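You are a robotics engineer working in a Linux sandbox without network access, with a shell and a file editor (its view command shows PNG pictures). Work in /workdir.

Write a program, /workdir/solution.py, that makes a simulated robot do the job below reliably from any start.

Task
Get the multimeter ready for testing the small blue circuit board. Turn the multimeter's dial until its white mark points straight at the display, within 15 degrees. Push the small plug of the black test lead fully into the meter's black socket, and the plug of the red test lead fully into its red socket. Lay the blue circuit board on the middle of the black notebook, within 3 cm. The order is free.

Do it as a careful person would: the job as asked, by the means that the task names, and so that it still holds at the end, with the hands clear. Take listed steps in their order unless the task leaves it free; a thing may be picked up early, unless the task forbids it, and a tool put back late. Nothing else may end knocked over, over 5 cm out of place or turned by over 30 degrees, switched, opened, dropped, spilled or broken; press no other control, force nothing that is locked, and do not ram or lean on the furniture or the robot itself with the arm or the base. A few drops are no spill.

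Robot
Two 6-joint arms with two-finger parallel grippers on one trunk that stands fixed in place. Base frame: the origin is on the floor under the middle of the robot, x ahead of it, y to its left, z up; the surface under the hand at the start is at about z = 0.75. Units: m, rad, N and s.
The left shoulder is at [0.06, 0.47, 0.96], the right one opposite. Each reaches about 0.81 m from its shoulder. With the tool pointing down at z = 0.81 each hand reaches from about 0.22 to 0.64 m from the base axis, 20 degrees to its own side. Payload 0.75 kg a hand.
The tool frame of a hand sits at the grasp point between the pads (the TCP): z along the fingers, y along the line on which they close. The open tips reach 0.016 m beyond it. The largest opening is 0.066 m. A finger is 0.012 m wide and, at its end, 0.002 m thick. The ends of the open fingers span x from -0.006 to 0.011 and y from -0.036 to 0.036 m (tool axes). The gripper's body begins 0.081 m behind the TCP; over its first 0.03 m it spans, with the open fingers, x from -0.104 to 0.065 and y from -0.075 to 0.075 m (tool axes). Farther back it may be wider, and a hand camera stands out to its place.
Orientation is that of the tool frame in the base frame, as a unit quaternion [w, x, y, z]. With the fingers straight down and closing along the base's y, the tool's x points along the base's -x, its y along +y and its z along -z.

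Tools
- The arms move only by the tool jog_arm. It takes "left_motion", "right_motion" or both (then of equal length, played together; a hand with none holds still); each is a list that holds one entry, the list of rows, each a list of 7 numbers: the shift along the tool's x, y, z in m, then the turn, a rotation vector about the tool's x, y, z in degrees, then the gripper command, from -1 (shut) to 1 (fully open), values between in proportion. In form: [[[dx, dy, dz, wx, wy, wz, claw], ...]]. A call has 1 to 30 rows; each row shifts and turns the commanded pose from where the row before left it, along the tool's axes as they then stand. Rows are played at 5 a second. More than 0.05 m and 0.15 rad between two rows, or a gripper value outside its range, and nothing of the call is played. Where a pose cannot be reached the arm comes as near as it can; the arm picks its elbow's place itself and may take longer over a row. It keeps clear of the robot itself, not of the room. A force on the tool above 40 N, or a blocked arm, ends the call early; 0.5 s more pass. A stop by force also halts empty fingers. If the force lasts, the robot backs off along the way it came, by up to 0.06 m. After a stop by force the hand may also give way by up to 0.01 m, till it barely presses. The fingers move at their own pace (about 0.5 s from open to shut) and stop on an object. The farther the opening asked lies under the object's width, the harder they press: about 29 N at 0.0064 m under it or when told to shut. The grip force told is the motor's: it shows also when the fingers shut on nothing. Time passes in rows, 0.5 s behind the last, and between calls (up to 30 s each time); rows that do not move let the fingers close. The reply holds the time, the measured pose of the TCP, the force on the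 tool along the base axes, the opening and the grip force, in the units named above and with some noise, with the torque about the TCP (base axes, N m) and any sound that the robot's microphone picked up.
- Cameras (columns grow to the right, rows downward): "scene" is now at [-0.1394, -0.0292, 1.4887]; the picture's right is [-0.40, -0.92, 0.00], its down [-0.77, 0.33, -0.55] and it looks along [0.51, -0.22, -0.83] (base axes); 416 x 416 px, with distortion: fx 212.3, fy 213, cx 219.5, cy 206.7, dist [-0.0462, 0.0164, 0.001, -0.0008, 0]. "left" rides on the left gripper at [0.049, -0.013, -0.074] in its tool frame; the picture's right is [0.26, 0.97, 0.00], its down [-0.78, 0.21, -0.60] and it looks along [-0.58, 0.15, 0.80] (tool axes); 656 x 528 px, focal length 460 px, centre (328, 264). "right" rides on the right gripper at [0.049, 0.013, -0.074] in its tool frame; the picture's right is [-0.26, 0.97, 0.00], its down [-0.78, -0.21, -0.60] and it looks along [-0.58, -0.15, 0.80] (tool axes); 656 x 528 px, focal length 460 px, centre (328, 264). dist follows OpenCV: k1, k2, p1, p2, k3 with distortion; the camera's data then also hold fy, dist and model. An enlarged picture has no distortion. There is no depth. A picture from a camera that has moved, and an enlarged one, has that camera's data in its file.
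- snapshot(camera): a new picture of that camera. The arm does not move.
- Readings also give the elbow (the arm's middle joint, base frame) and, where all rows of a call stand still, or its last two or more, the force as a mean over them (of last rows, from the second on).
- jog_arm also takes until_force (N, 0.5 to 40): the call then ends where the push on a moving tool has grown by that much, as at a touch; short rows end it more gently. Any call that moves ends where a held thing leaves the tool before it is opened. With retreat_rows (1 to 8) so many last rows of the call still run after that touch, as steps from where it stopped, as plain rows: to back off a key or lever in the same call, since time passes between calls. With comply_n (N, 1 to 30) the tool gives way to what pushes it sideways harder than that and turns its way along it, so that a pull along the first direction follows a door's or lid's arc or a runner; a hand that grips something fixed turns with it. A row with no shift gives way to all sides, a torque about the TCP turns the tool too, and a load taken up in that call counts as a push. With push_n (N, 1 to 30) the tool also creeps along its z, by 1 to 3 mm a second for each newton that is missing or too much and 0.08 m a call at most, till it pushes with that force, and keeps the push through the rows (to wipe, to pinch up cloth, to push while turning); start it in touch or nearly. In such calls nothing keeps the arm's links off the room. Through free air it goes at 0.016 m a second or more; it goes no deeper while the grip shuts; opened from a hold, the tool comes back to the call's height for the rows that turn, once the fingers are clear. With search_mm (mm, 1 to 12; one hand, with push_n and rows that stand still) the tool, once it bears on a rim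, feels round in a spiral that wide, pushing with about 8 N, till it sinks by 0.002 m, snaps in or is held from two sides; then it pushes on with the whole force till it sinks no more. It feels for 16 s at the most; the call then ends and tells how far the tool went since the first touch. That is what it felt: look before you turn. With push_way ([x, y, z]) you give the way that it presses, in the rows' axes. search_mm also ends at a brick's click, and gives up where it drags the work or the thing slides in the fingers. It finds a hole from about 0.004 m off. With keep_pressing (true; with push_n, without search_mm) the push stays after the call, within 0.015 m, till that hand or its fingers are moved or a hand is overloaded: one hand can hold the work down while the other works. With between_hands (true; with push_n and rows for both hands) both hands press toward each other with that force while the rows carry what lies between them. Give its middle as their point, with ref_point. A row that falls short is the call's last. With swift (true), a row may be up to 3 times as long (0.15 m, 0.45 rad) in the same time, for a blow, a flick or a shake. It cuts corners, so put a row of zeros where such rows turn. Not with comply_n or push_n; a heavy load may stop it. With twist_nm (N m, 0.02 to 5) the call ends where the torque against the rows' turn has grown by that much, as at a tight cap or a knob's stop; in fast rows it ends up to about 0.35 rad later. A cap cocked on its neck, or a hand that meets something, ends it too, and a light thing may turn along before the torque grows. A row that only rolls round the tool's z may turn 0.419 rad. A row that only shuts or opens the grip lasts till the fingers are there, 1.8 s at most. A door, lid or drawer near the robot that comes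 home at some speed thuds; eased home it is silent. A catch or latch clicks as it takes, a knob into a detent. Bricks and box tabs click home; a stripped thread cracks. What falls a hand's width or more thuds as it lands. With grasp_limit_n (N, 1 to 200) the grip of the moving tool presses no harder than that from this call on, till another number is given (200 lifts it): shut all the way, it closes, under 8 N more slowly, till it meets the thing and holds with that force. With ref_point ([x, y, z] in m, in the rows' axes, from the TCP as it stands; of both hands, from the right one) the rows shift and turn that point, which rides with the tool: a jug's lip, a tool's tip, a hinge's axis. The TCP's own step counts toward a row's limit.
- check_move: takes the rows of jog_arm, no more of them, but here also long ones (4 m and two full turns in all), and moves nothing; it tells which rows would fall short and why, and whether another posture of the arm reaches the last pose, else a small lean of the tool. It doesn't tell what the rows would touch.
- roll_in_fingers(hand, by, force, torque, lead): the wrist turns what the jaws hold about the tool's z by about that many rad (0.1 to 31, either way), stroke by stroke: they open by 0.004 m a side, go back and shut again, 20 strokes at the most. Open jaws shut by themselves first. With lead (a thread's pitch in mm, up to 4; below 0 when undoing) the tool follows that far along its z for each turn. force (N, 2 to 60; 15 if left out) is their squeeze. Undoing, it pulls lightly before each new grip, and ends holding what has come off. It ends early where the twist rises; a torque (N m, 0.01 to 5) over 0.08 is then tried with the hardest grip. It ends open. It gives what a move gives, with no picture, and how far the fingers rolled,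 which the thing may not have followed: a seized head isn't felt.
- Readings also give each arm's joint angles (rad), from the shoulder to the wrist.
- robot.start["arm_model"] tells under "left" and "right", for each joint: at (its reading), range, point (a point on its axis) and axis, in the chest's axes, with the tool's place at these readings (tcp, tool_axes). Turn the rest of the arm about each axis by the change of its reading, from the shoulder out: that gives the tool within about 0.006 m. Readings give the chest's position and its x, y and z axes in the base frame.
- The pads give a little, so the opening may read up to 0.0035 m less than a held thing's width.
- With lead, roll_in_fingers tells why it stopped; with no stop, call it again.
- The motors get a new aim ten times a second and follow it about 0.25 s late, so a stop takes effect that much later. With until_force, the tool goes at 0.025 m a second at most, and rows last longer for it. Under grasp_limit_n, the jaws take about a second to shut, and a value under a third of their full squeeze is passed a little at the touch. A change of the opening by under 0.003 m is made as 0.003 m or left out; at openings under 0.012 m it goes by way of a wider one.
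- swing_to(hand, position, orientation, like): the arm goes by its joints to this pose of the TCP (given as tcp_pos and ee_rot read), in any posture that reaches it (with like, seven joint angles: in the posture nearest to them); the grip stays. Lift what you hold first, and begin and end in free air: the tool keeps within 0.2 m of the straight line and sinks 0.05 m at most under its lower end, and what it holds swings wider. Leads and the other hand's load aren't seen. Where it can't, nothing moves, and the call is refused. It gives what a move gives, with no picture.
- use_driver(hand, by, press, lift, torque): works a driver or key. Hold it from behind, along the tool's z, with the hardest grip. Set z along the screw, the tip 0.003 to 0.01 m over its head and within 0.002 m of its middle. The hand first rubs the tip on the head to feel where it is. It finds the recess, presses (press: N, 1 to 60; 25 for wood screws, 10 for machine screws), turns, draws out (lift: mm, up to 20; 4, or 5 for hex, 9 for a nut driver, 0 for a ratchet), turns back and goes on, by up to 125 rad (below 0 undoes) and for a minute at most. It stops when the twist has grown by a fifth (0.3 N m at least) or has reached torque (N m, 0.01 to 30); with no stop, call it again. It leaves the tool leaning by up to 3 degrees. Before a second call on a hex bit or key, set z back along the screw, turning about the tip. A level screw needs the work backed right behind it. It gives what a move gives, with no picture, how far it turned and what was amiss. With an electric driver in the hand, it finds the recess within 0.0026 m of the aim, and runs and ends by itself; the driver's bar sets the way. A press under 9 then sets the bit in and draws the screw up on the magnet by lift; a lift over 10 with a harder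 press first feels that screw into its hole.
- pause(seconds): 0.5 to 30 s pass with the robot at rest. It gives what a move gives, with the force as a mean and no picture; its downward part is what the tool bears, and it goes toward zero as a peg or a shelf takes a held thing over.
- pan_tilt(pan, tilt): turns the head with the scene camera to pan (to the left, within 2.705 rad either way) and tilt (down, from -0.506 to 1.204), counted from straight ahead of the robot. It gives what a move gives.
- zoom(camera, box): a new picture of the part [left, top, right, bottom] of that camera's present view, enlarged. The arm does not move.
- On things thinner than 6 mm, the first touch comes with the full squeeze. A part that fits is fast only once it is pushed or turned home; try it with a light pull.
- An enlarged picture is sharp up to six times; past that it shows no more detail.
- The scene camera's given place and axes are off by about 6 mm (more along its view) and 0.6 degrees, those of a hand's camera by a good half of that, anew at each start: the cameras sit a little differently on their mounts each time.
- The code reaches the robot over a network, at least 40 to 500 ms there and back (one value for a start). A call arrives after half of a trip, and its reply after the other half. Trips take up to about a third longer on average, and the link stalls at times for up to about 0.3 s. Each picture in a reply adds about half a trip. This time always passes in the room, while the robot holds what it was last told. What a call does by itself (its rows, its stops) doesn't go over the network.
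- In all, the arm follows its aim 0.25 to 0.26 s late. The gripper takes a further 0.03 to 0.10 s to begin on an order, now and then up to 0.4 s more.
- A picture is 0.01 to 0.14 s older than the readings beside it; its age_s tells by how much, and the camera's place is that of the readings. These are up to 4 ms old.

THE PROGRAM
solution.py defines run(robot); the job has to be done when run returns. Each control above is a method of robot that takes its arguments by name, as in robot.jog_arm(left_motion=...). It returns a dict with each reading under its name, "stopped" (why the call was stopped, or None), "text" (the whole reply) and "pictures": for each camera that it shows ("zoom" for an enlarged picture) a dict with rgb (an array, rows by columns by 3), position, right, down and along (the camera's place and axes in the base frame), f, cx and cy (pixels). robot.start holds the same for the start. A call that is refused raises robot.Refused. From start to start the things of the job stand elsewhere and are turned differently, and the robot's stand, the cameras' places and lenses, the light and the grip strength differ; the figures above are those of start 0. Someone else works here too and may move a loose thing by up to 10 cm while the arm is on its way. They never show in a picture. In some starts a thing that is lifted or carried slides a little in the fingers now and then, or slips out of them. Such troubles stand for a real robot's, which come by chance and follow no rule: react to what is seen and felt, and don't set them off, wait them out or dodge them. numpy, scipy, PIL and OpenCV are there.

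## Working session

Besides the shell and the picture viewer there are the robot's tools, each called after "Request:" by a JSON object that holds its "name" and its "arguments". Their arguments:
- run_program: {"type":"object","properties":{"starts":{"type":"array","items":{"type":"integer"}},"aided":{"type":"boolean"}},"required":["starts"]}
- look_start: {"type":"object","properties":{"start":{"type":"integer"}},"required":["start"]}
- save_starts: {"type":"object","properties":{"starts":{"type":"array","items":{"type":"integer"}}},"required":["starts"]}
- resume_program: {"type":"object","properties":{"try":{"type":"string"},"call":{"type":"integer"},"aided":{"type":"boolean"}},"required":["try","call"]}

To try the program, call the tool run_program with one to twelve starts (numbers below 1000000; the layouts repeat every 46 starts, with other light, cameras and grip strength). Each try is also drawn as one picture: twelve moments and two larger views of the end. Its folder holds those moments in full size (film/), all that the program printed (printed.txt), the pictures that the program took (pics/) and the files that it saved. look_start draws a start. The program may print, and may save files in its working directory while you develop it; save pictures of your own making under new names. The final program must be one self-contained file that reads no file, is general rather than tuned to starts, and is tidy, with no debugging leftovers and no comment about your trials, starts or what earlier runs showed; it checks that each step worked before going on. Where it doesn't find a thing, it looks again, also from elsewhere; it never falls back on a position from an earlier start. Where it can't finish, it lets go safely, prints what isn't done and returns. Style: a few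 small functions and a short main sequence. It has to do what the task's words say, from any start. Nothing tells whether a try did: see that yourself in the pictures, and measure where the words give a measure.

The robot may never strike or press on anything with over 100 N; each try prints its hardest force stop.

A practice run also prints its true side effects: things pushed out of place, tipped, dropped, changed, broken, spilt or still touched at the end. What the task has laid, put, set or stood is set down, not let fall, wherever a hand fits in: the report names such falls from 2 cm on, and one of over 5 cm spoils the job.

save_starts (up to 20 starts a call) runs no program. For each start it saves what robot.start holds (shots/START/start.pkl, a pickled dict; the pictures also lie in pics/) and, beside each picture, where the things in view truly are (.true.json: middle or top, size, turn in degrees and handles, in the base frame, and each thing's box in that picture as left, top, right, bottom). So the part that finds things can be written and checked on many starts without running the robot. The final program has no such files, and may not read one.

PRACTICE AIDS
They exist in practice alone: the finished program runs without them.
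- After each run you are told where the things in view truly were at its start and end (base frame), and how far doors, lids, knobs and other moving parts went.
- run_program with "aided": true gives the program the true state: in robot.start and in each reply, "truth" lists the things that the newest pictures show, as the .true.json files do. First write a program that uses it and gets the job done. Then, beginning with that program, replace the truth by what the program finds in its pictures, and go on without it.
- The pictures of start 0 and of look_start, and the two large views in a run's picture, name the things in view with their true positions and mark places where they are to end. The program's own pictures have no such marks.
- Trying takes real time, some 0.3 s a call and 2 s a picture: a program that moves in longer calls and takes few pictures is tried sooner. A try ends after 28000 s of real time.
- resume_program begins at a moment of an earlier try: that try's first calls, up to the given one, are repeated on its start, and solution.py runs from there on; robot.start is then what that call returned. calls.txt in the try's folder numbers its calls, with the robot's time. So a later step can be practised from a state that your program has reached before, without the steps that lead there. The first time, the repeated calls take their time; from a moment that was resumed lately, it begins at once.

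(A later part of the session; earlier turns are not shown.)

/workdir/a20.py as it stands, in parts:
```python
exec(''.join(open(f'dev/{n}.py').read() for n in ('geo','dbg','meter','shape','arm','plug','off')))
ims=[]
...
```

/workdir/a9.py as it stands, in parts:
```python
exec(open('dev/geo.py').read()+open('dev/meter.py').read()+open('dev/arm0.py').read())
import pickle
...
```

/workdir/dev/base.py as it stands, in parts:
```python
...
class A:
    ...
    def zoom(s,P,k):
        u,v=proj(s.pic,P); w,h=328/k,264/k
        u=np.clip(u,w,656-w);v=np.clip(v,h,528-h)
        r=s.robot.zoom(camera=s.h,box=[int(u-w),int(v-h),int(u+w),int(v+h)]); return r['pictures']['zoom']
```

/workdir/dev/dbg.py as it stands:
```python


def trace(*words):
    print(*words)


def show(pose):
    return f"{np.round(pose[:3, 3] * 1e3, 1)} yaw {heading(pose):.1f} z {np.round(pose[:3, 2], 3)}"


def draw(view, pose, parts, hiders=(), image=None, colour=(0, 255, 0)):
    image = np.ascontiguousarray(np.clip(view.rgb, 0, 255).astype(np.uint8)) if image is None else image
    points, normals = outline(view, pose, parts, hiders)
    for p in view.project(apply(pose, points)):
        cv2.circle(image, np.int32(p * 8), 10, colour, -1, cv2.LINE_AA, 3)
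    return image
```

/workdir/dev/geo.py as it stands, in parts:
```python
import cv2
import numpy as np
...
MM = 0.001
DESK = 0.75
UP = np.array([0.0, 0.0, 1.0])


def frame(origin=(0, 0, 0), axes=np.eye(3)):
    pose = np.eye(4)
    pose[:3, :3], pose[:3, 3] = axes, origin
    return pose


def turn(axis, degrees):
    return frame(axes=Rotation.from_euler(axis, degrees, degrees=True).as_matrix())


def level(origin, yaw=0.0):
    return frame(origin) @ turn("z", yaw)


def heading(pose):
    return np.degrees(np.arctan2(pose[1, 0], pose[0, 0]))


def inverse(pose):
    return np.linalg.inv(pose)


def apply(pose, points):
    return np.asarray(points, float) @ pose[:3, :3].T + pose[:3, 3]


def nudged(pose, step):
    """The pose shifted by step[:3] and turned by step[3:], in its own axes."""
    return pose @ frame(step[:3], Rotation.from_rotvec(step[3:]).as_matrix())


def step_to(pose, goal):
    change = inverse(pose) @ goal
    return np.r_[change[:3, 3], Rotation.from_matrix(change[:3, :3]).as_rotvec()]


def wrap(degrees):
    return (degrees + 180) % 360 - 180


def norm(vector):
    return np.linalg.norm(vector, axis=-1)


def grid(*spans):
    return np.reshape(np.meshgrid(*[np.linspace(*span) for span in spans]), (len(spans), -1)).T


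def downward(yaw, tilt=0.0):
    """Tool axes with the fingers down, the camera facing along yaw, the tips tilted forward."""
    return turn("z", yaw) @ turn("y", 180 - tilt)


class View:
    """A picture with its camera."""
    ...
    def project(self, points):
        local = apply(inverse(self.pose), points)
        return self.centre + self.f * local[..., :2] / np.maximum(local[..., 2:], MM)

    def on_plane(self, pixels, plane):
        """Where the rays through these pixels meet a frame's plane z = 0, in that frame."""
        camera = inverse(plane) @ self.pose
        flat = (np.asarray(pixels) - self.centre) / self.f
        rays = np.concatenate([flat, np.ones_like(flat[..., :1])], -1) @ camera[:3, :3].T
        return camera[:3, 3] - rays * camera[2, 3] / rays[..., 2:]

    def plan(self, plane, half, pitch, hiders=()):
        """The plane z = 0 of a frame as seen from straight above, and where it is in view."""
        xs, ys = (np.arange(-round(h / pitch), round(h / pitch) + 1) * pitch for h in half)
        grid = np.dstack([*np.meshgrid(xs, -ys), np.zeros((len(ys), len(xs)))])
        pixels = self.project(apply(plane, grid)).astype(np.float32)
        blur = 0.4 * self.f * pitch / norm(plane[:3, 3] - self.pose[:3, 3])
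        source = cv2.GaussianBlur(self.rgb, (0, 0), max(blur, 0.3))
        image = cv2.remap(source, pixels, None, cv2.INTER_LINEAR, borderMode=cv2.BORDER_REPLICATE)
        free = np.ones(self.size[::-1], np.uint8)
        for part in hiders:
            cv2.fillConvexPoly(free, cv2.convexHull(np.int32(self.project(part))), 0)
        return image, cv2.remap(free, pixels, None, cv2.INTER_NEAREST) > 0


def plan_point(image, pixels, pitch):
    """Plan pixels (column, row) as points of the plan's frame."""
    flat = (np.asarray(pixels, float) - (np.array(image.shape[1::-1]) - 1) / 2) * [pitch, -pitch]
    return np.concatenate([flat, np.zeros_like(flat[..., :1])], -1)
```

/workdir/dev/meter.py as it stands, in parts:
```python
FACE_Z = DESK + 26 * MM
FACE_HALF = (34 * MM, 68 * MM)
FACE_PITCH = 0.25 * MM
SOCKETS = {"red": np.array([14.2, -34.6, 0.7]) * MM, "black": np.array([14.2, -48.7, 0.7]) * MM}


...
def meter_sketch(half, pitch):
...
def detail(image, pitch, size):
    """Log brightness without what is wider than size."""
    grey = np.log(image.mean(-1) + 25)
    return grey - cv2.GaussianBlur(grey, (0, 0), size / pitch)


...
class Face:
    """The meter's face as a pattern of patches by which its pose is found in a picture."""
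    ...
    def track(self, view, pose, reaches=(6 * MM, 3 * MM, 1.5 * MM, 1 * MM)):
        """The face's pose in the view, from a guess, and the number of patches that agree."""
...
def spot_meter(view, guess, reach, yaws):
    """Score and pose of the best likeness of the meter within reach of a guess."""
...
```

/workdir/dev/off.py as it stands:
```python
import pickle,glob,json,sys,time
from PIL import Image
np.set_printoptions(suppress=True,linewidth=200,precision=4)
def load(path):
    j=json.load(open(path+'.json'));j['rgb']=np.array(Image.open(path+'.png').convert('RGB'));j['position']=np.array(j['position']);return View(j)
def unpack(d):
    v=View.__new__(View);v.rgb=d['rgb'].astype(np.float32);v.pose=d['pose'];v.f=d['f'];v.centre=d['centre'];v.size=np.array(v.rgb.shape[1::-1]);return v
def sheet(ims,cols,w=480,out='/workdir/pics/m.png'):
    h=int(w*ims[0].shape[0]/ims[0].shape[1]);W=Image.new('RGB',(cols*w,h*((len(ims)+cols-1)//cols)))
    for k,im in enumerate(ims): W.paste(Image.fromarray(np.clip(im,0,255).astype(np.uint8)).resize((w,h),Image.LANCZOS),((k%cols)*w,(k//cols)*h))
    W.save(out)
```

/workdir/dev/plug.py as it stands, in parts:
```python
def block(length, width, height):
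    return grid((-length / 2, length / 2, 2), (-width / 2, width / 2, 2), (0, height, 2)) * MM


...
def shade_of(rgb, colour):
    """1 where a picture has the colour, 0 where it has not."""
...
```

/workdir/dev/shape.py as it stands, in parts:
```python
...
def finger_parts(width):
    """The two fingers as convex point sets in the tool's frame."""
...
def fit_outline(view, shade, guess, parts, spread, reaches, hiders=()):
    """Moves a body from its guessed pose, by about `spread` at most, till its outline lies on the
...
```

View /workdir/pics/m.png

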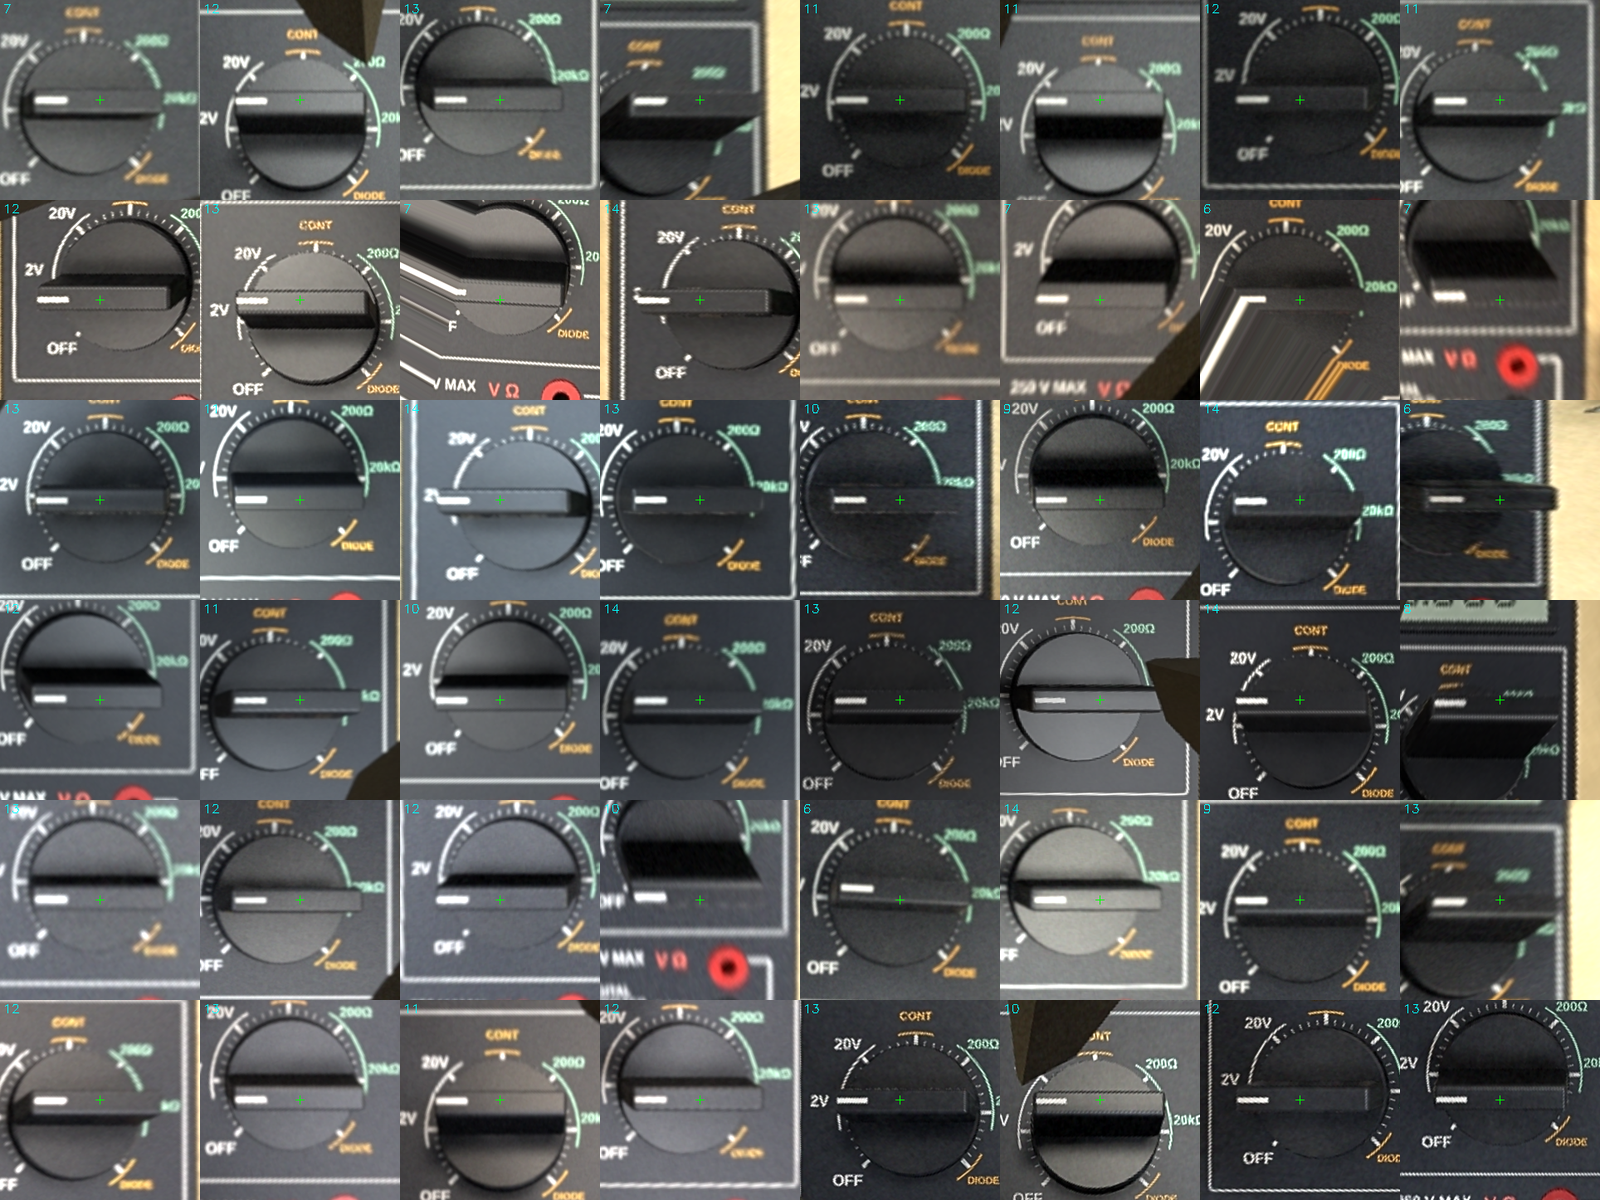

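```bash
cd /workdir && cp dev/arm.py dev/arm2.py && python3 - <<'EOF'
s=open('dev/geo.py').read()
s=s.replace('''UP = np.array([0.0, 0.0, 1.0])
''','''UP = np.array([0.0, 0.0, 1.0])
PLATE_EDGE, PLATE_TOP = 0.18, 0.83


class Trouble(Exception):
    """A step went wrong and may be tried again."""
''')
s=s.replace('''        return image, cv2.remap(free, pixels, None, cv2.INTER_NEAREST) > 0
''','''        rays = self.pose[:3, 3] - points
        past_plate = points[..., 0] + rays[..., 0] * (PLATE_TOP - points[..., 2]) / rays[..., 2] > PLATE_EDGE
        return image, (cv2.remap(free, pixels, None, cv2.INTER_NEAREST) > 0) & past_plate
''')
s=s.replace('''        grid = np.dstack([*np.meshgrid(xs, -ys), np.zeros((len(ys), len(xs)))])
        pixels = self.project(apply(plane, grid)).astype(np.float32)
''','''        points = apply(plane, np.dstack([*np.meshgrid(xs, -ys), np.zeros((len(ys), len(xs)))]))
        pixels = self.project(points).astype(np.float32)
''')
s=s.replace('''def downward(''','''def raised(pose, height):
    return frame(height * UP) @ pose


def downward(''')
open('dev/geo.py','w').write(s)
s=open('dev/meter.py').read()
s+='''

def mark_direction(view, meter):
    """The yaw of the dial's white mark in the meter's frame, or None where it does not show."""
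    yaws = np.arange(360)
    spots = grid((9 * MM, 14.5 * MM, 12), (-2 * MM, 2 * MM, 3), (BAR_TOP, BAR_TOP, 1))
    pixels = np.float32([view.project(apply(meter @ turn("z", yaw), spots)) for yaw in yaws])
    shade = cv2.remap(np.log(view.rgb.min(-1) + 25), pixels, None, cv2.INTER_LINEAR).reshape(-1, 3, 12)
    stripe = np.percentile(shade[:, 1] - np.maximum(shade[:, 0], shade[:, 2]), 25, axis=1)
    stripe = gaussian_filter1d(stripe, 2, mode="wrap")
    trace("mark", np.argmax(stripe), round(stripe.max(), 2))
    return np.argmax(stripe) if stripe.max() > 0.15 else None
'''
s=s.replace('FACE_PITCH = 0.25 * MM\n','FACE_PITCH = 0.25 * MM\nBAR_TOP = 11 * MM\n')
open('dev/meter.py','w').write(s)
EOF
cat > dev/arm.py <<'EOF'


JOINTS = [0, 1, 3, 4, 5, 6]
OPENING = 66 * MM
REACH = 0.59
TIP = np.array([2.8, 0.0, 16.0]) * MM
WRIST = np.array([0.0, 0.0, -0.2])
WIGGLE = np.array([0, 0, 0, 0, 0, 0.025])
STIFFNESS = np.array([43, 265, 227, 10, 37, 10.4])
HAND = np.vstack([grid((-0.104, 0.065, 9), (-0.075, 0.075, 8), (-0.081, -0.16, 3)),
                  grid((0.03, 0.07, 3), (-0.03, 0.03, 3), (-0.058, 0, 1))])


def gap(points, blocks):
    """How near points come to any of the blocks (pose, half sizes); below zero inside one."""
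    beyond = np.array([abs(apply(inverse(block), points)) - half for block, half in blocks])
    return np.min(norm(np.maximum(beyond, 0)) + np.minimum(beyond.max(-1), 0))


class Arm:
    """One arm. `aim` holds its commanded joint angles, `q` the measured ones; with `offsets`
    added these give `pose`, where the tool truly is."""

    def __init__(self, robot, name):
        self.robot, self.name = robot, name
        model = robot.start["arm_model"][name]
        chest = frame(robot.start["chest position"], np.transpose(robot.start["chest axes"]))
        self.zero = np.array(model["at"])[JOINTS]
        self.limits = np.array(model["range"])[JOINTS]
        self.points = apply(chest, np.array(model["point"])[JOINTS])
        axes = np.array(model["axis"])[JOINTS] @ chest[:3, :3].T
        self.axes = axes / norm(axes)[:, None]
        self.tool = chest @ frame(model["tcp"], Rotation.from_matrix(np.transpose(model["tool_axes"])).as_matrix())
        self.shoulder = self.points[1]
        self.offsets, self.mount, self.calibrated = np.zeros(6), np.zeros(3), False
        self.leads = np.array([[-2.5, -31, -1, -0.5, -5, -5], [2.5, 9, 5, 0.5, -2, -2]]) * 0.001
        self.read(robot.start)
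        self.aim, self.claw = self.q, 1.0
        self.lens = View(robot.start["pictures"][name])
        self.lens.pose = inverse(self.forward(self.q)[0]) @ self.lens.pose

    def read(self, reply):
        w, x, y, z = reply[self.name + "_ee_rot"]
        told = frame(reply[self.name + "_tcp_pos"], Rotation.from_quat([x, y, z, w]).as_matrix())
        q = np.array(reply[self.name + "_joint angles"])[JOINTS]
        pose, jacobian = self.forward(q)
        weights = np.array([4, 4, 4, 0.7, 0.7, 0.7])
        system = np.vstack([jacobian * weights[:, None], np.eye(6)])
        self.q = q + np.linalg.lstsq(system, np.r_[step_to(pose, told) * weights, np.zeros(6)], rcond=None)[0]
        self.width = reply[self.name + "_width"]
        self.force = np.array(reply[self.name + "_ft_force"])
        self.reply = reply

    def forward(self, q):
        """The tool's pose at these joint angles, and the Jacobian in the tool's axes."""
        pose, axes, points = np.eye(4), [], []
        for axis, point, angle in zip(self.axes, self.points, q - self.zero):
            axes.append(pose[:3, :3] @ axis)
            points.append(apply(pose, point))
            rotation = cv2.Rodrigues(axis * angle)[0]
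            pose = pose @ frame(point - rotation @ point, rotation)
        pose = pose @ self.tool
        shifts = np.cross(axes, pose[:3, 3] - points)
        return pose, np.hstack([shifts @ pose[:3, :3], np.array(axes) @ pose[:3, :3]]).T

    def pose_at(self, q):
        return self.forward(q + self.offsets)[0]

    @property
    def pose(self):
        return self.pose_at(self.q)

    @property
    def fingers(self):
        return [apply(self.pose, part) for part in finger_parts(self.width)]

    def bearing(self, point):
        out = point - self.shoulder
        return np.degrees(np.arctan2(out[1], out[0]))

    def slack(self, pose):
        """How much farther out the wrist could be."""
        return REACH - norm(apply(pose, WRIST) - self.shoulder)

    def joints_for(self, goal, near=None):
        """Elbow-up joint readings for a pose, or None where it is out of reach."""
        if self.slack(goal) < -6 * MM:
            return None
        bearing = self.bearing(apply(goal, WRIST))
        q = np.radians([bearing, 30, 70, 0, 75, wrap(bearing + 180 - heading(goal))])
        q = q if near is None else near + self.offsets
        for _ in range(30):
            pose, jacobian = self.forward(q)
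            miss = step_to(pose, goal)
            if norm(miss) < 1e-5:
                q = q - self.offsets
                inside = (q > self.limits[:, 0] + 0.03) & (q < self.limits[:, 1] - 0.03)
                return q if inside.all() and q[4] > 0.25 else None
            q = q + np.clip(np.linalg.solve(jacobian, miss), -0.3, 0.3)
        return None

    def clearance(self, pose, blocks):
        """How near the hand's body and the forearm come to a block."""
        spread = grid((-0.04, 0.04, 2), (-0.04, 0.04, 2), (-0.04, 0, 1))
        forearm = np.linspace(apply(pose, WRIST), self.shoulder + 0.15 * UP, 12)[:, None] + spread
        return gap(np.vstack([apply(pose, HAND), *forearm]), blocks)

    def play(self, aims, **options):
        """Sends joint angles as rows of steps; a stop on force is trouble."""
        rows = []
        for aim in aims:
            step = step_to(self.forward(self.aim)[0], self.forward(aim)[0])
            rows.append([*step[:3].tolist(), *np.degrees(step[3:]).tolist(), float(self.claw)])
            self.aim = aim
        for first in range(0, len(rows), 30):
            self.read(self.robot.jog_arm(**{self.name + "_motion": [rows[first:first + 30]]}, **options))
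            if self.reply["stopped"]:
                self.aim = self.q
                raise Trouble(f"the {self.name} arm was stopped: {self.reply['stopped']}")

    def path(self, start, goal):
        """Joint angles from those of start to a pose, straight as far as the joints allow."""
        end = self.joints_for(goal)
        if end is None:
            raise Trouble(f"a place is out of the {self.name} arm's reach")
        path = []
        for q, place in zip(np.linspace(start, end, 11), np.linspace(self.pose_at(start), goal, 11)[:, :3, 3]):
            straight = self.joints_for(frame(place, self.pose_at(q)[:3, :3]), q)
            path.append(q if straight is None else straight)
        return path[1:]

    def follow(self, path, pace=1.0):
        """Runs along a path through free air and comes to rest."""
        path = np.vstack([self.aim, path + self.leads.mean(0)])
        poses = [self.forward(q)[0] for q in path]
        steps = np.array([step_to(a, b) for a, b in zip(poses, poses[1:])])
        lengths = np.max([norm(steps[:, :3]) / 0.035, norm(steps[:, 3:]) / 0.13,
                          abs(np.diff(path, axis=0)[:, :3]).max(1) / 0.07], 0)
        stations = np.r_[0, np.cumsum(lengths)] / pace
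        rows = np.linspace(0, stations[-1], int(stations[-1]) + 2)[1:]
        aims = np.column_stack([np.interp(rows, stations, angles) for angles in path.T])
        self.play([*aims, path[-1], path[-1]])

    def lifted(self, pose, height):
        """A pose raised to a height at least, and drawn in as far as the reach needs."""
        pose = raised(pose, max(height - pose[2, 3], 0))
        inward = self.shoulder - apply(pose, WRIST)
        return frame(inward / norm(inward) * max(-self.slack(pose), 0)) @ pose

    def travel(self, goal, blocks, pace=1.0):
        """Goes to a pose by the lowest way that keeps the hand and what it holds off the blocks."""
        below = np.vstack(finger_parts(self.width) + [TIP + [0, 0, 0.01]])
        for height in DESK + np.array([0.06, 0.09, 0.13, 0.2]):
            rise = self.path(self.q, self.lifted(self.pose, height))
            across = self.path(rise[-1], self.lifted(goal, height))
            poses = [self.pose_at(q) for q in across[:-1]]
            if min(min(self.clearance(pose, blocks), gap(apply(pose, below), blocks)) for pose in poses) > 12 * MM:
                break
        trace("  travel", self.name, round(height, 2), show(goal))
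        self.follow(rise + across + self.path(across[-1], goal), pace)

    def glide(self, goal, stride=0.008):
        """A short exact move: each joint's command leads it by its friction. The last rows roll
        the tool to and fro, as the motors take no notice of a very small step."""
        end = self.joints_for(goal, self.q)
        if end is None:
            raise Trouble(f"a place is out of the {self.name} arm's reach")
        before, change, jacobian = self.q, end - self.q, self.forward(self.q)[1]
        moving, side = abs(change) * norm(jacobian[:3].T).clip(0.05) > 0.25 * MM, (change > 0).astype(int)
        start = np.where(moving, self.q + self.leads[side, range(6)], self.aim)
        count = int(max(norm(jacobian[:3] @ change) / stride, norm(jacobian[3:] @ change) / 0.1)) + 2
        aims = np.linspace(start, start + change * moving, count)
        self.play([*aims, aims[-1] + WIGGLE, aims[-1]])
        moved = moving & ((self.q - before) * np.sign(change) > 0.002)
        self.leads[side[moved], moved] += 0.4 * ((self.aim - self.q)[moved] - self.leads[side[moved], moved])
        trace("   glide", np.round(change * 1e3, 1), np.round((apply(self.pose, TIP) - apply(goal, TIP)) * 1e3, 1), np.round((self.aim - self.q) * 1e3, 1))

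    def settle(self, goal, tolerance=MM):
        for _ in range(4):
            if norm(apply(self.pose, TIP) - apply(goal, TIP)) < tolerance:
                break
            self.glide(goal)

    def grip(self, width, **options):
        self.claw = np.clip(2 * width / OPENING - 1, -1, 1)
        self.play([self.aim] * 3, **options)

    def look(self, point=None, zoom=1.0):
        """A picture from the hand's camera, whole or enlarged round a point."""
        if point is None:
            picture = self.robot.snapshot(camera=self.name)["pictures"][self.name]
        else:
            half = self.lens.size / zoom / 2
            middle = self.lens.project(apply(inverse(self.pose), point) - self.mount)
            middle = np.clip(middle, half, self.lens.size - half)
            corners = np.int32([*(middle - half), *(middle + half)]).tolist()
            picture = self.robot.zoom(camera=self.name, box=corners)["pictures"]["zoom"]
        view = View(picture)
        view.pose = self.pose @ frame(self.mount) @ inverse(self.forward(self.q)[0]) @ view.pose
        return view

    def viewpoints(self, target, blocks, distance, slant=28):
        """Reachable poses that show a target beside the fingertips, the steepest first."""
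        ray = turn("y", -slant)[:3, 2]
        found = []
        for lean, spin in product((-20, -5, 10, 25), (0, 55, -55, 110, -110)):
            axes = frame(target) @ downward(self.bearing(target), lean) @ turn("z", spin)
            for stretch in (1, 1.3):
                pose = axes @ frame(-self.lens.pose[:3, 3] - ray * distance * stretch)
                if self.slack(pose) > 0 and self.joints_for(pose) is not None and self.clearance(pose, blocks) > 0.03:
                    found.append((axes[2, :3] @ ray + 0.001 * abs(spin), pose))
                    break
        return [pose for flatness, pose in sorted(found, key=lambda entry: entry[0]) if flatness < -0.5]

    def fit_mount(self, views):
        """Finds the camera's shift on its mount from the open fingertips in several pictures."""
        bright = np.log(np.max([view.rgb.mean(-1) for view in views], 0) + 25)
        tips = [np.vstack([part[:4], (part[:4] + part[4:]) / 2]) for part in finger_parts(OPENING)]
        roots = [np.vstack([0.55 * part[:4] + 0.45 * part[4:], part[4:]]) for part in finger_parts(OPENING)]
        fits = [fit_outline(self.lens, -bright, frame(start), tips, [0.01] * 3 + [0.001] * 3,
                            np.array([6, 4, 2, 1, 1]) * MM, roots)
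                for start in np.array([[0, 0, 0], [0, -4, 0], [0, 4, 0], [-4, 0, 0], [4, 0, 0]]) * MM]
        self.mount = -max(fits, key=lambda fit: fit[1])[0][:3, 3]
        trace("mount", self.name, np.round(self.mount * 1e3, 1), np.round([f[1] for f in fits], 2))

    def fit_offsets(self, sights, meter):
        """Fits the joints' offsets so that all sights (q, meter from the camera's mount) show one
        level meter. Gives that meter."""
        def misses(x):
            pose = meter @ level([*x[6:8], 0], np.degrees(x[8]))
            steps = [step_to(pose, self.forward(q + x[:6])[0] @ frame(self.mount) @ seen) for q, seen in sights]
            prior = x[:6] / [0.008, 0.01, 0.015, 0.05, 0.05, 0.05]
            return np.r_[np.ravel(np.divide(steps, [0.7 * MM] * 3 + [0.006] * 3)), prior]

        fit = least_squares(misses, np.r_[self.offsets, np.zeros(3)], loss="soft_l1", f_scale=2, x_scale=0.01)
        trace("offsets", np.round(fit.x * 1e3, 1), np.round(abs(fit.fun[:-6]).reshape(-1, 6).max(1), 1))
        if abs(fit.fun).max() > 10:
            raise Trouble("the multimeter moved while it was measured")
        self.offsets = fit.x[:6]
        return meter @ level([*fit.x[6:8], 0], np.degrees(fit.x[8]))
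EOF
sed -i 's/^import cv2$/from itertools import product\n\nimport cv2/' dev/geo.py
cat > dev/bench.py <<'EOF'


def overhead(robot):
    """The desk from the head's camera, stitched into one view from straight above."""
    robot.pan_tilt(pan=0.0, tilt=0.98)
    whole = View(robot.snapshot(camera="scene")["pictures"]["scene"])
    plane, half = frame([0.5, 0, DESK]), (0.4, 0.6)
    mosaic = whole.plan(plane, half, MM)[0]
    for x, y, angle in [(0.58, -0.05, 0.27), (0.33, 0.14, 0.21), (0.33, -0.14, 0.21)]:
        middle = whole.project([x, y, DESK])
        corners = np.int32([*(middle - angle * whole.f), *(middle + angle * whole.f)]).tolist()
        image, seen = View(robot.zoom(camera="scene", box=corners)["pictures"]["zoom"]).plan(plane, half, MM)
        mosaic[seen] = image[seen]
    x, y, z = apply(inverse(plane), whole.pose[:3, 3]) / MM
    return View(dict(rgb=mosaic, position=whole.pose[:3, 3], right=[1, 0, 0], down=[0, -1, 0], along=[0, 0, -1],
                     f=z, cx=half[0] / MM + x, cy=half[1] / MM - y))


def tall_things(view):
    """Blocks round the dark things on the desk that are too wide to be the notebook."""
    plane, pitch = frame([0.57, 0, DESK]), 5 * MM
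    image, _ = view.plan(plane, (0.32, 0.58), pitch)
    disc = cv2.getStructuringElement(cv2.MORPH_ELLIPSE, (37, 37))
    dark = cv2.morphologyEx(np.uint8(shade_of(image, "black") > 0.5), cv2.MORPH_OPEN, disc)
    blocks = []
    for left, top, width, height, _ in cv2.connectedComponentsWithStats(dark)[2][1:]:
        middle = apply(plane, plan_point(image, (left + width / 2, top + height / 2), pitch))
        blocks.append((frame(middle), np.array([width * pitch / 2, height * pitch / 2, 0.4])))
    return blocks


class Bench:
    """The two arms and what is known of the desk."""

    def __init__(self, robot):
        self.robot = robot
        self.arms = [Arm(robot, "left"), Arm(robot, "right")]
        self.face = Face(meter_sketch(FACE_HALF, FACE_PITCH))
        self.meter, self.tall = None, []

    @property
    def blocks(self):
        blocks = [(frame([0, 0, DESK - 1]), np.array([2, 2, 1.01])),
                  (frame([PLATE_EDGE - 0.5, 0, DESK]), np.array([0.5, 0.7, PLATE_TOP - DESK]))]
        if self.meter is not None:
            blocks += [(self.meter @ frame([0, 4 * MM, -0.05]), np.array([0.034, 0.063, 0.05])),
                       (self.meter @ frame([0, -0.015, 0]), np.array([0.016, 0.035, 0.012]))]
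        return blocks + self.tall

    def park(self, arm):
        side = np.sign(arm.shoulder[1])
        home = frame([0.25, 0.32 * side, 1.0]) @ downward(-45 * side)
        if norm(arm.pose[:3, 3] - home[:3, 3]) > 0.03:
            arm.travel(home, self.blocks)

    def survey(self):
        """Takes both arms out of the way and finds the multimeter from above."""
        for arm in self.arms:
            self.park(arm)
        view = overhead(self.robot)
        self.tall = tall_things(view)
        score, meter = spot_meter(view, frame([0.4, 0, FACE_Z]), 0.25, range(0, 360, 5))
        trace("survey", round(score, 2), show(meter), [(np.round(b[:2, 3] - h[:2], 2), np.round(b[:2, 3] + h[:2], 2)) for b, h in self.tall])
        keep("survey", view, T=meter)
        if score < 0.35:
            raise Trouble("the multimeter was not found")
        self.meter = meter
        return view

    def sight(self, view, face=None):
        """The meter's pose in a hand's view, or None."""
        face = face or self.face
        pose, agree = face.track(view, self.meter)
        if agree < 8:
            pose, agree = face.track(view, spot_meter(view, self.meter, 0.03, range(-12, 13, 3))[1])
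        trace("sight", agree, show(pose))
        keep("sight", view, T=pose, n=agree)
        return pose if agree >= 7 else None

    def take(self, arm):
        """Clears the desk for one arm; at its first use, measures its errors on the multimeter."""
        self.park(self.arms[arm is self.arms[0]])
        if arm.calibrated:
            return
        arm.grip(OPENING)
        arm.offsets, arm.mount = np.zeros(6), np.zeros(3)
        poses = arm.viewpoints(self.meter[:3, 3], self.blocks, 0.18)
        joints, unlike = np.array([arm.joints_for(pose) for pose in poses]), np.full(len(poses), np.inf)
        sights, views = [], []
        while len(sights) < 4:
            if len(views) >= min(len(poses), len(sights) + 3):
                raise Trouble("the multimeter is not where it was seen")
            arm.travel(poses[np.argmax(unlike)], self.blocks)
            unlike = np.minimum(unlike, norm((joints - joints[np.argmax(unlike)]) * [1, 1, 1, 1, 1, 0.5]))
            views.append(arm.look())
            seen = self.sight(views[-1])
            if seen is not None:
                sights.append((arm.q, inverse(arm.pose) @ seen))
                self.meter = arm.fit_offsets(sights, self.meter)
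        arm.fit_mount(views)
        self.meter, arm.calibrated = arm.fit_offsets(sights, self.meter), True

    def see_meter(self, arm, point=None, zoom=1.0):
        """Measures the multimeter anew from where the hand is, and gives the picture."""
        view = arm.look(point, zoom)
        seen = self.sight(view)
        if seen is None:
            raise Trouble("the multimeter is not where it was seen")
        self.meter = seen
        return view

    def face_meter(self, arm):
        arm.travel(arm.viewpoints(self.meter[:3, 3], self.blocks, 0.16)[0], self.blocks)
        return self.see_meter(arm)
EOF
cat > dev/dial.py <<'EOF'


def dial_grips(bench, arm, mark):
    """Poses that hold the dial's bar and can roll it to the display, the most upright first."""
    roll = np.radians(wrap(mark - 90))
    bar = bench.meter @ level([0, 0, 5 * MM], mark)
    for lean, flip in product(range(0, 30, 4), (0, 180)):
        outward = arm.bearing(bar[:3, 3])
        pose = frame(bar[:3, 3]) @ downward(outward, lean) @ turn("z", outward - heading(bar) + flip)
        pose = pose @ frame([0, 0, -TIP[2]])
        poses = [raised(pose, 0.03), pose, pose @ turn("z", np.degrees(roll))]
        joints = [arm.joints_for(each) for each in poses]
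        if all(q is not None and arm.slack(each) > 0 and arm.clearance(each, bench.blocks) > 0.015
               for q, each in zip(joints, poses)) and abs(joints[2][5] - joints[1][5] - roll) < 0.1:
            yield lean + abs(joints[1][5] + roll / 2), pose


def turn_dial(bench):
    """Turns the dial till its white mark is seen to point at the display."""
    arm = min(bench.arms, key=lambda arm: norm(arm.shoulder - bench.meter[:3, 3]))
    bench.take(arm)
    for _ in range(4):
        view = bench.face_meter(arm)
        mark = mark_direction(view, bench.meter)
        if mark is None:
            raise Trouble("the dial's mark does not show")
        if abs(mark - 90) < 8:
            return
        pose = min(dial_grips(bench, arm, mark), key=lambda grip: grip[0])[1]
        on_meter = inverse(bench.meter) @ pose
        arm.travel(raised(pose, 0.025), bench.blocks)
        bench.see_meter(arm)
        arm.grip(0.022)
        arm.settle(bench.meter @ on_meter)
        arm.grip(0)
        tell(arm, "dial shut");save(arm.look().rgb, "shut")
        roll = np.radians(wrap(mark - 90)) * np.array([0, 0, 0, 0, 0, 1])
        arm.play(np.linspace(arm.aim, arm.aim + roll, 21))
        tell(arm, "dial turned");save(arm.look().rgb, "turned")
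        arm.grip(0.022)
        arm.glide(raised(arm.pose, 0.025))
        arm.grip(OPENING)
    raise Trouble("the dial does not turn")
EOF
cat > dev/xlib.py <<'EOF'


import pickle
from PIL import Image
np.set_printoptions(suppress=True,linewidth=200)
N=[0]
LOG=[]
def trace(*w):
    LOG.append(' '.join(str(x) for x in w));open('log.txt','a').write(LOG[-1]+'\n')
def save(img,tag):
    N[0]+=1;Image.fromarray(np.clip(img,0,255).astype(np.uint8)).save(f'd{N[0]:02d}_{tag}.png')
def keep(tag,v,**k):
    N[0]+=1;trace('keep',N[0],tag)
    pickle.dump(dict(tag=tag,n_=N[0],rgb=v.rgb.astype(np.uint8),pose=v.pose,f=v.f,centre=v.centre,**k),open('views.pkl','ab'))
def truth(r,name):
    return [t for t in r['truth'] if t['name']==name]
def tell(a,tag):
    r=a.reply
    trace(tag,r['stopped'],show(a.pose),a.force,r[a.name+'_ft_torque'],r[a.name+'_width'],r[a.name+'_gripper_force'],[l for l in r['text'].split('\n') if not l.startswith(('left','right','chest','head','clock','truth'))])
def checkpoint(tag,bench,**k):
    arms=[{n:v for n,v in a.__dict__.items() if n not in('robot','reply','lens')}|{'lensd':a.lens.__dict__} for a in bench.arms]
    pickle.dump((arms,{n:v for n,v in bench.__dict__.items() if n not in('robot','arms','face')},bench.face.__dict__,k),open(f'ck_{tag}.pkl','wb'));trace('checkpoint',tag,[a.reply.get('clock') for a in bench.arms])
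def restore(robot,path):
    st,b,f,k=pickle.load(open(path,'rb'));bench=Bench.__new__(Bench);bench.__dict__.update(b);bench.robot=robot;bench.arms=[]
    bench.face=Face.__new__(Face);bench.face.__dict__=f
    for s in st:
        a=Arm.__new__(Arm);a.lens=View.__new__(View);a.lens.__dict__=s.pop('lensd');a.__dict__.update(s);a.robot=robot;a.read(robot.start);bench.arms.append(a)
    return bench,k
EOF
cat > dev/e14.py <<'EOF'

def run(robot):
    bench=Bench(robot);bench.survey();turn_dial(bench)
    print('\n'.join(l for l in LOG if l.startswith(('mark','dial','survey')))[:1500])
EOF
cat > mk.sh <<'EOF'
#!/bin/bash
cd /workdir/dev; cat geo.py dbg.py meter.py shape.py plug.py arm.py bench.py dial.py "$@" > ../solution.py; python3 -m py_compile ../solution.py
EOF
cat >> dev/off.py <<'EOF'
def views(run):
    f=open(run+'/views.pkl','rb');out=[]
    while True:
        try: d=pickle.load(f)
        except EOFError: return out
        out+=d if isinstance(d,list) else [d]
EOF
./mk.sh xlib.py e14.py
```

```text
(no output)
```

Request:
{"name": "run_program", "arguments": {"starts": [1,12], "aided": true}}

```text
start 1: the program crashed; ended at 31 s after 15 calls; force stops 0; side effects: none; picture: runs/020_start1/film.png
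truly, at the start (base frame, m): range dial middle [0.417, 0.065, 0.78], turned to 45.0 degrees (shut 0.0, open 270.0); multimeter middle [0.417, 0.069, 0.763], turned 4.0 degrees; test lead plug middle [0.38, -0.029, 0.757], turned -94.0 degrees; salvaged circuit board middle [0.42, -0.127, 0.754], turned -109.0 degrees; notebook middle [0.583, -0.048, 0.756], turned -89.0 degrees; test probe middle [0.341, -0.21, 0.756], turned -90.0 degrees; spare circuit board middle [0.42, -0.19, 0.754], turned -90.0 degrees; test lead middle [0.35, 0.198, 0.752]; test probe middle [0.403, 0.24, 0.755], turned -89.0 degrees; ruler middle [0.476, -0.31, 0.751], turned -90.0 degrees; glass fuse middle [0.542, -0.253, 0.757], turned -98.0 degrees; small battery middle [0.529, 0.188, 0.759], turned -78.0 degrees; case screw middle [0.552, 0.107, 0.756], turned 50.0 degrees; small battery middle [0.511, 0.246, 0.759], turned -87.0 degrees; case screw middle [0.566, 0.097, 0.756], turned -50.0 degrees; steel parts dish middle [0.35, -0.43, 0.771], turned -90.0 degrees
truly, at the end (base frame, m): range dial middle [0.417, 0.065, 0.78], turned to 45.0 degrees (shut 0.0, open 270.0); test lead plug middle [0.3, 0.027, 0.757], turned 80.0 degrees; multimeter middle [0.417, 0.069, 0.763], turned 4.0 degrees; test lead plug middle [0.38, -0.029, 0.757], turned -94.0 degrees; salvaged circuit board middle [0.42, -0.127, 0.754], turned -109.0 degrees; notebook middle [0.583, -0.048, 0.756], turned -89.0 degrees; test lead middle [0.226, -0.034, 0.684]; test probe middle [0.341, -0.21, 0.756], turned -90.0 degrees; test lead middle [0.35, 0.198, 0.752]; test probe middle [0.403, 0.24, 0.755], turned -89.0 degrees; spare circuit board middle [0.42, -0.19, 0.754], turned -90.0 degrees; small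 battery middle [0.511, 0.246, 0.759], turned -87.0 degrees; small battery middle [0.545, 0.245, 0.759], turned -91.0 degrees; small battery middle [0.529, 0.188, 0.759], turned -78.0 degrees; battery tray middle [0.56, 0.22, 0.758], turned -88.0 degrees; small battery middle [0.579, 0.245, 0.759], turned -95.0 degrees
truly, parts that move: range dial turns from 0 (shut) to 270 (open) degrees: 45 at the start, 45 to 45 on the way, 45 at the end
Traceback (most recent call last):
  File "solution.py", line 848, in run
    bench=Bench(robot);bench.survey();turn_dial(bench)
                                      ~~~~~~~~~^^^^^^^
  File "solution.py", line 795, in turn_dial
    bench.take(arm)
    ~~~~~~~~~~^^^^^
  File "solution.py", line 752, in take
    raise Trouble("the multimeter is not where it was seen")
<run_path>.Trouble: the multimeter is not where it was seen

start 12: the program crashed; ended at 26 s after 14 calls; force stops 0; side effects: none; picture: runs/020_start12/film.png
truly, at the start (base frame, m): range dial middle [0.442, -0.011, 0.78], turned to 45.0 degrees (shut 0.0, open 270.0); test lead plug middle [0.391, -0.122, 0.757], turned 53.0 degrees; multimeter middle [0.442, -0.007, 0.763], turned -1.0 degrees; test lead plug middle [0.297, 0.095, 0.757], turned 104.0 degrees; salvaged circuit board middle [0.435, -0.119, 0.754], turned 0.0 degrees; notebook middle [0.64, -0.118, 0.756], turned 94.0 degrees; test probe middle [0.342, -0.26, 0.755], turned -90.0 degrees; spare circuit board middle [0.42, -0.24, 0.754], turned -90.0 degrees; test lead middle [0.323, -0.005, 0.753]; test lead middle [0.351, 0.17, 0.752]; ruler middle [0.476, -0.36, 0.751], turned -90.0 degrees; glass fuse middle [0.542, -0.303, 0.757], turned -98.0 degrees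; test probe middle [0.402, 0.19, 0.755], turned -90.0 degrees; blown fuse middle [0.582, -0.304, 0.757], turned -88.0 degrees; steel parts dish middle [0.35, -0.48, 0.771], turned -90.0 degrees; power resistor middle [0.536, -0.408, 0.758], turned -84.0 degrees
truly, at the end (base frame, m): range dial middle [0.442, -0.011, 0.78], turned to 45.0 degrees (shut 0.0, open 270.0); test lead plug middle [0.391, -0.122, 0.757], turned 53.0 degrees; multimeter middle [0.442, -0.007, 0.763], turned -1.0 degrees; test lead plug middle [0.297, 0.095, 0.757], turned 104.0 degrees; salvaged circuit board middle [0.435, -0.119, 0.754], turned 0.0 degrees; notebook middle [0.64, -0.118, 0.756], turned 94.0 degrees; test lead middle [0.323, -0.005, 0.753]; test probe middle [0.342, -0.26, 0.755], turned -90.0 degrees; test lead middle [0.351, 0.17, 0.752]; steel parts dish middle [0.35, -0.48, 0.771], turned -90.0 degrees; spare circuit board middle [0.42, -0.24, 0.754], turned -90.0 degrees; test probe middle [0.402, 0.19, 0.755], turned -90.0 degrees; ruler middle [0.476, -0.36, 0.751], turned -90.0 degrees; glass fuse middle [0.542, -0.303, 0.757], turned -98.0 degrees; blown fuse middle [0.582, -0.304, 0.757], turned -88.0 degrees; parts tray middle [0.585, -0.37, 0.758], turned -92.0 degrees
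truly, parts that move: range dial turns from 0 (shut) to 270 (open) degrees: 45 at the start, 45 to 45 on the way, 45 at the end
Traceback (most recent call last):
  File "solution.py", line 848, in run
    bench=Bench(robot);bench.survey();turn_dial(bench)
                                      ~~~~~~~~~^^^^^^^
  File "solution.py", line 795, in turn_dial
    bench.take(arm)
    ~~~~~~~~~~^^^^^
  File "solution.py", line 752, in take
    raise Trouble("the multimeter is not where it was seen")
<run_path>.Trouble: the multimeter is not where it was seen
```

```bash
cd /workdir && cat runs/020_start1/log.txt runs/020_start12/log.txt; cat > vw.py <<'EOF'
exec(''.join(open(f'dev/{n}.py').read() for n in ('geo','off')))
# vw.py RUN tags|numbers cols width
ims=[]
for run in sys.argv[1].split(','):
  for d in views(run):
    if d['tag'] in sys.argv[2].split(',') or str(d.get('n_')) in sys.argv[2].split(',') or sys.argv[2]=='all':
        im=cv2.resize(d['rgb'],(656,528));cv2.putText(im,f"{run[-7:]} {d.get('n_')} {d['tag']}",(5,25),0,0.9,(0,255,255),2);ims.append(im)
sheet(ims,int(sys.argv[3]),int(sys.argv[4]))
EOF
python3 vw.py runs/020_start1,runs/020_start12 all 5 380
```

```text
  travel left 0.81 [ 250.  320. 1000.] yaw 135.0 z [ 0. -0. -1.]
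  travel right 0.81 [ 250. -320. 1000.] yaw -135.0 z [ 0.  0. -1.]
survey 1.0 [ 99.1 -56.1 776. ] yaw -25.0 z [0. 0. 1.] [(array([0.45, 0.32]), array([0.9 , 0.58]))]
keep 1 survey
  travel right 0.81 [110.7 -62.4 868.2] yaw -95.4 z [-0.032 -0.34  -0.94 ]
sight 0 [173.5 -50.3 776. ] yaw -28.0 z [0. 0. 1.]
keep 2 sight
  travel right 0.88 [ 57.6 -87.3 853.4] yaw 156.3 z [ 0.04   0.421 -0.906]
sight 0 [ 64.9  19.8 776. ] yaw -37.0 z [0. 0. 1.]
keep 3 sight
  travel right 0.88 [127.7 -73.1 863. ] yaw 12.8 z [ 0.04   0.421 -0.906]
sight 0 [ 64.9  19.8 776. ] yaw -37.0 z [0. 0. 1.]
keep 4 sight
  travel left 0.81 [ 250.  320. 1000.] yaw 135.0 z [ 0. -0. -1.]
  travel right 0.81 [ 250. -320. 1000.] yaw -135.0 z [ 0.  0. -1.]
survey 1.0 [131.8 112.8 776. ] yaw -40.0 z [0. 0. 1.] [(array([0.41, 0.3 ]), array([0.9 , 0.58]))]
keep 1 survey
  travel left 0.81 [142.2 120.5 868. ] yaw 101.3 z [-0.067  0.335 -0.94 ]
sight 0 [192.   72.5 776. ] yaw -49.0 z [0. 0. 1.]
keep 2 sight
  travel left 0.88 [ 87.4 139.  853.3] yaw -150.4 z [ 0.083 -0.414 -0.906]
sight 0 [203.3  80.4 776. ] yaw -46.0 z [0. 0. 1.]
keep 3 sight
  travel left 0.88 [ 95.9  96.6 860.1] yaw -148.7 z [-0.017  0.085 -0.996]
sight 0 [214.1 114.3 776. ] yaw -28.0 z [0. 0. 1.]
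keep 4 sight
```

View /workdir/pics/m.png

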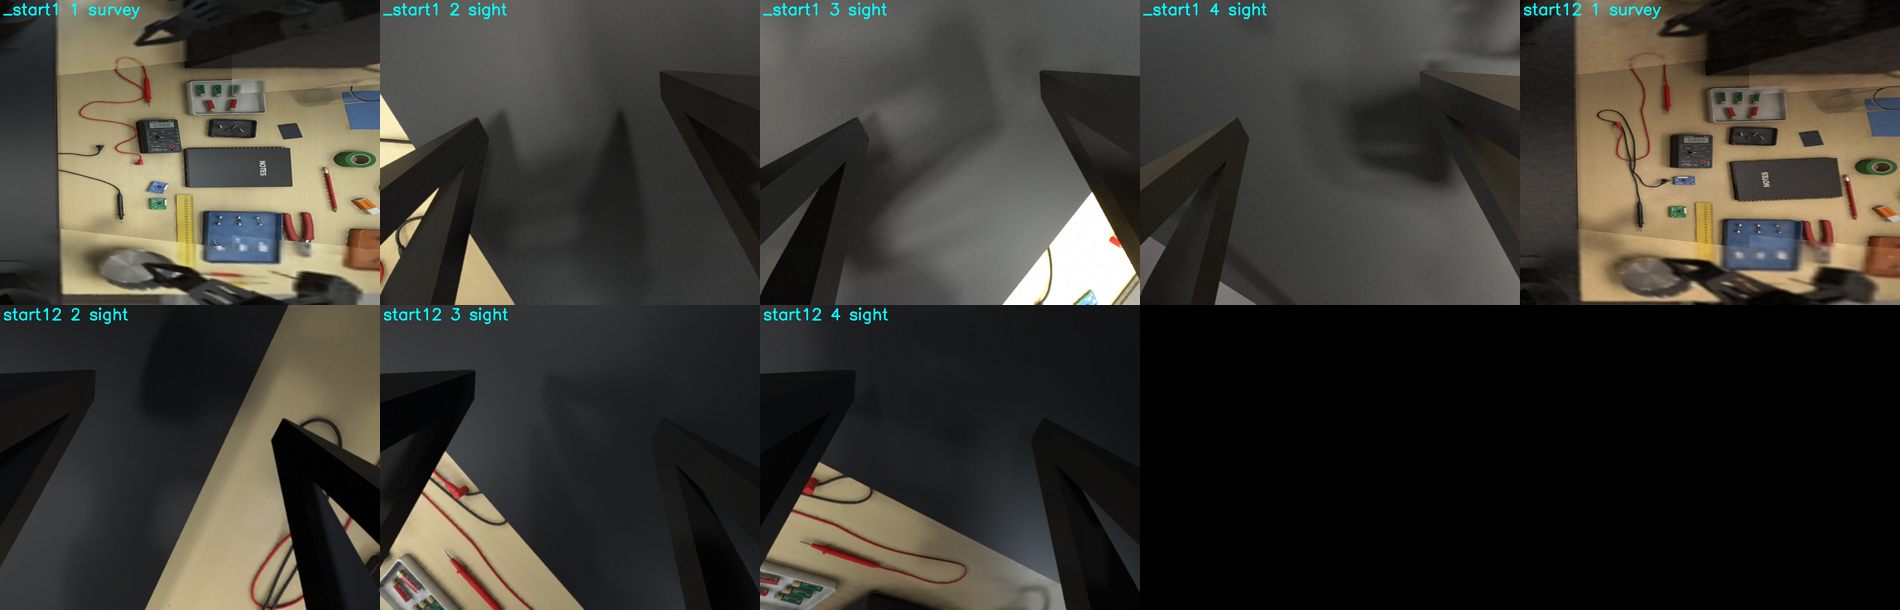

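```bash
cd /workdir && cat > a21.py <<'EOF'
exec(''.join(open(f'dev/{n}.py').read() for n in ('geo','dbg','meter','shape','plug','arm','off')))
def spot(view,guess,reach,yaws,blur,size,crop,gain,pitch=1.5*MM):
    def features(image):
        return np.tanh(gain*detail(cv2.GaussianBlur(image,(0,0),blur/pitch),pitch,size))
    t=features(meter_sketch((0.032+crop,0.066+crop),pitch));t-=t.mean()
    image,seen=view.plan(guess,(reach+0.08,)*2,pitch);image=features(image)*seen;F=[]
    for yaw in yaws:
        M=cv2.getRotationMatrix2D((np.array(image.shape)-1)/2,-float(yaw),1);tu=cv2.warpAffine(image,M,image.shape)
        sc=cv2.matchTemplate(tu,t,cv2.TM_CCORR);en=cv2.matchTemplate(tu**2,np.ones_like(t),cv2.TM_CCORR)
        sc/=np.sqrt((en+0.3*(t**2).sum())*(t**2).sum())
        for k in range(2):
            _,s,_,p=cv2.minMaxLoc(sc);F.append((s,guess@turn('z',yaw)@frame(plan_point(sc,p,pitch))));cv2.circle(sc,p,15,0,-1)
    return F
D=[];Z=[]
for run in sorted(glob.glob('runs/016_*')+glob.glob('runs/019_*')):
    V=views(run)
    D+=[d for d in V if d['tag']=='cal' and d['n']>=8 and not(run.endswith('t10'))]
    T0=[d for d in V if d['tag']=='over'][0]['T0'];Z.append(([d for d in V if d['tag']=='wide'][0],T0))
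rng=np.random.default_rng(0)
for par in [(0.6*MM,3*MM,0,4),(1.2*MM,5*MM,0,4),(1.2*MM,5*MM,0.008,4),(2*MM,8*MM,0.008,4),(2*MM,8*MM,0.008,2),(1.5*MM,12*MM,0.01,2),(1.5*MM,8*MM,0.0,3)]:
    rng=np.random.default_rng(0);R=[];S=[]
    for d in D[::2]:
        v=unpack(d);T=d['T'];cam=v.pose
        err=cam@nudged(np.eye(4),np.r_[rng.normal(0,0.005,3),rng.normal(0,0.04,3)])@inverse(cam)
        v.pose=err@cam;T=err@T;c=v.on_plane(v.project(T[:3,3]),frame([0,0,FACE_Z]))+[0,0,FACE_Z];G=level(c,heading(T))
        F=spot(v,G,0.05,range(-12,13,4),*par);ok=[norm(P[:2,3]-c[:2])<0.012 for s,P in F]
        R.append((max([s for (s,P),k in zip(F,ok) if k]+[0]),max([s for (s,P),k in zip(F,ok) if not k]+[0])))
    for d,T0 in Z:
        F=spot(unpack(d),frame([0.4,0,FACE_Z]),0.22,range(0,360,6),*par);ok=[norm(P[:2,3]-T0[:2,3])<0.025 and abs(wrap(heading(P)-heading(T0)))<15 for s,P in F]
        S.append((max([s for (s,P),k in zip(F,ok) if k]+[0]),max([s for (s,P),k in zip(F,ok) if not k]+[0])))
    R=np.array(R);S=np.array(S);print(par,'hand fails',np.sum(R[:,0]<R[:,1]),len(R),np.percentile(R[:,0],[0,10,50]).round(2),np.percentile(R[:,1],[50,100]).round(2),'scene',S[:,0].min().round(2),S[:,1].max().round(2),(S[:,0]-S[:,1]).min().round(2))
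EOF
python3 a21.py
```

```text
(0.0006, 0.003, 0, 4) hand fails 4 46 [0.09 0.16 0.25] [0.16 0.21] scene 0.23 0.27 0.01
(0.0012, 0.005, 0, 4) hand fails 5 46 [0.   0.19 0.31] [0.2  0.26] scene 0.22 0.32 -0.06
(0.0012, 0.005, 0.008, 4) hand fails 4 46 [0.   0.21 0.32] [0.19 0.28] scene 0.31 0.38 -0.07
(0.002, 0.008, 0.008, 4) hand fails 4 46 [0.   0.24 0.33] [0.25 0.34] scene 0.0 0.43 -0.43
(0.002, 0.008, 0.008, 2) hand fails 4 46 [0.   0.24 0.33] [0.25 0.35] scene 0.0 0.44 -0.43
(0.0015, 0.012, 0.01, 2) hand fails 3 46 [0.   0.26 0.35] [0.25 0.36] scene 0.0 0.46 -0.46
(0.0015, 0.008, 0.0, 3) hand fails 8 46 [0.   0.19 0.35] [0.25 0.35] scene 0.0 0.36 -0.36
```

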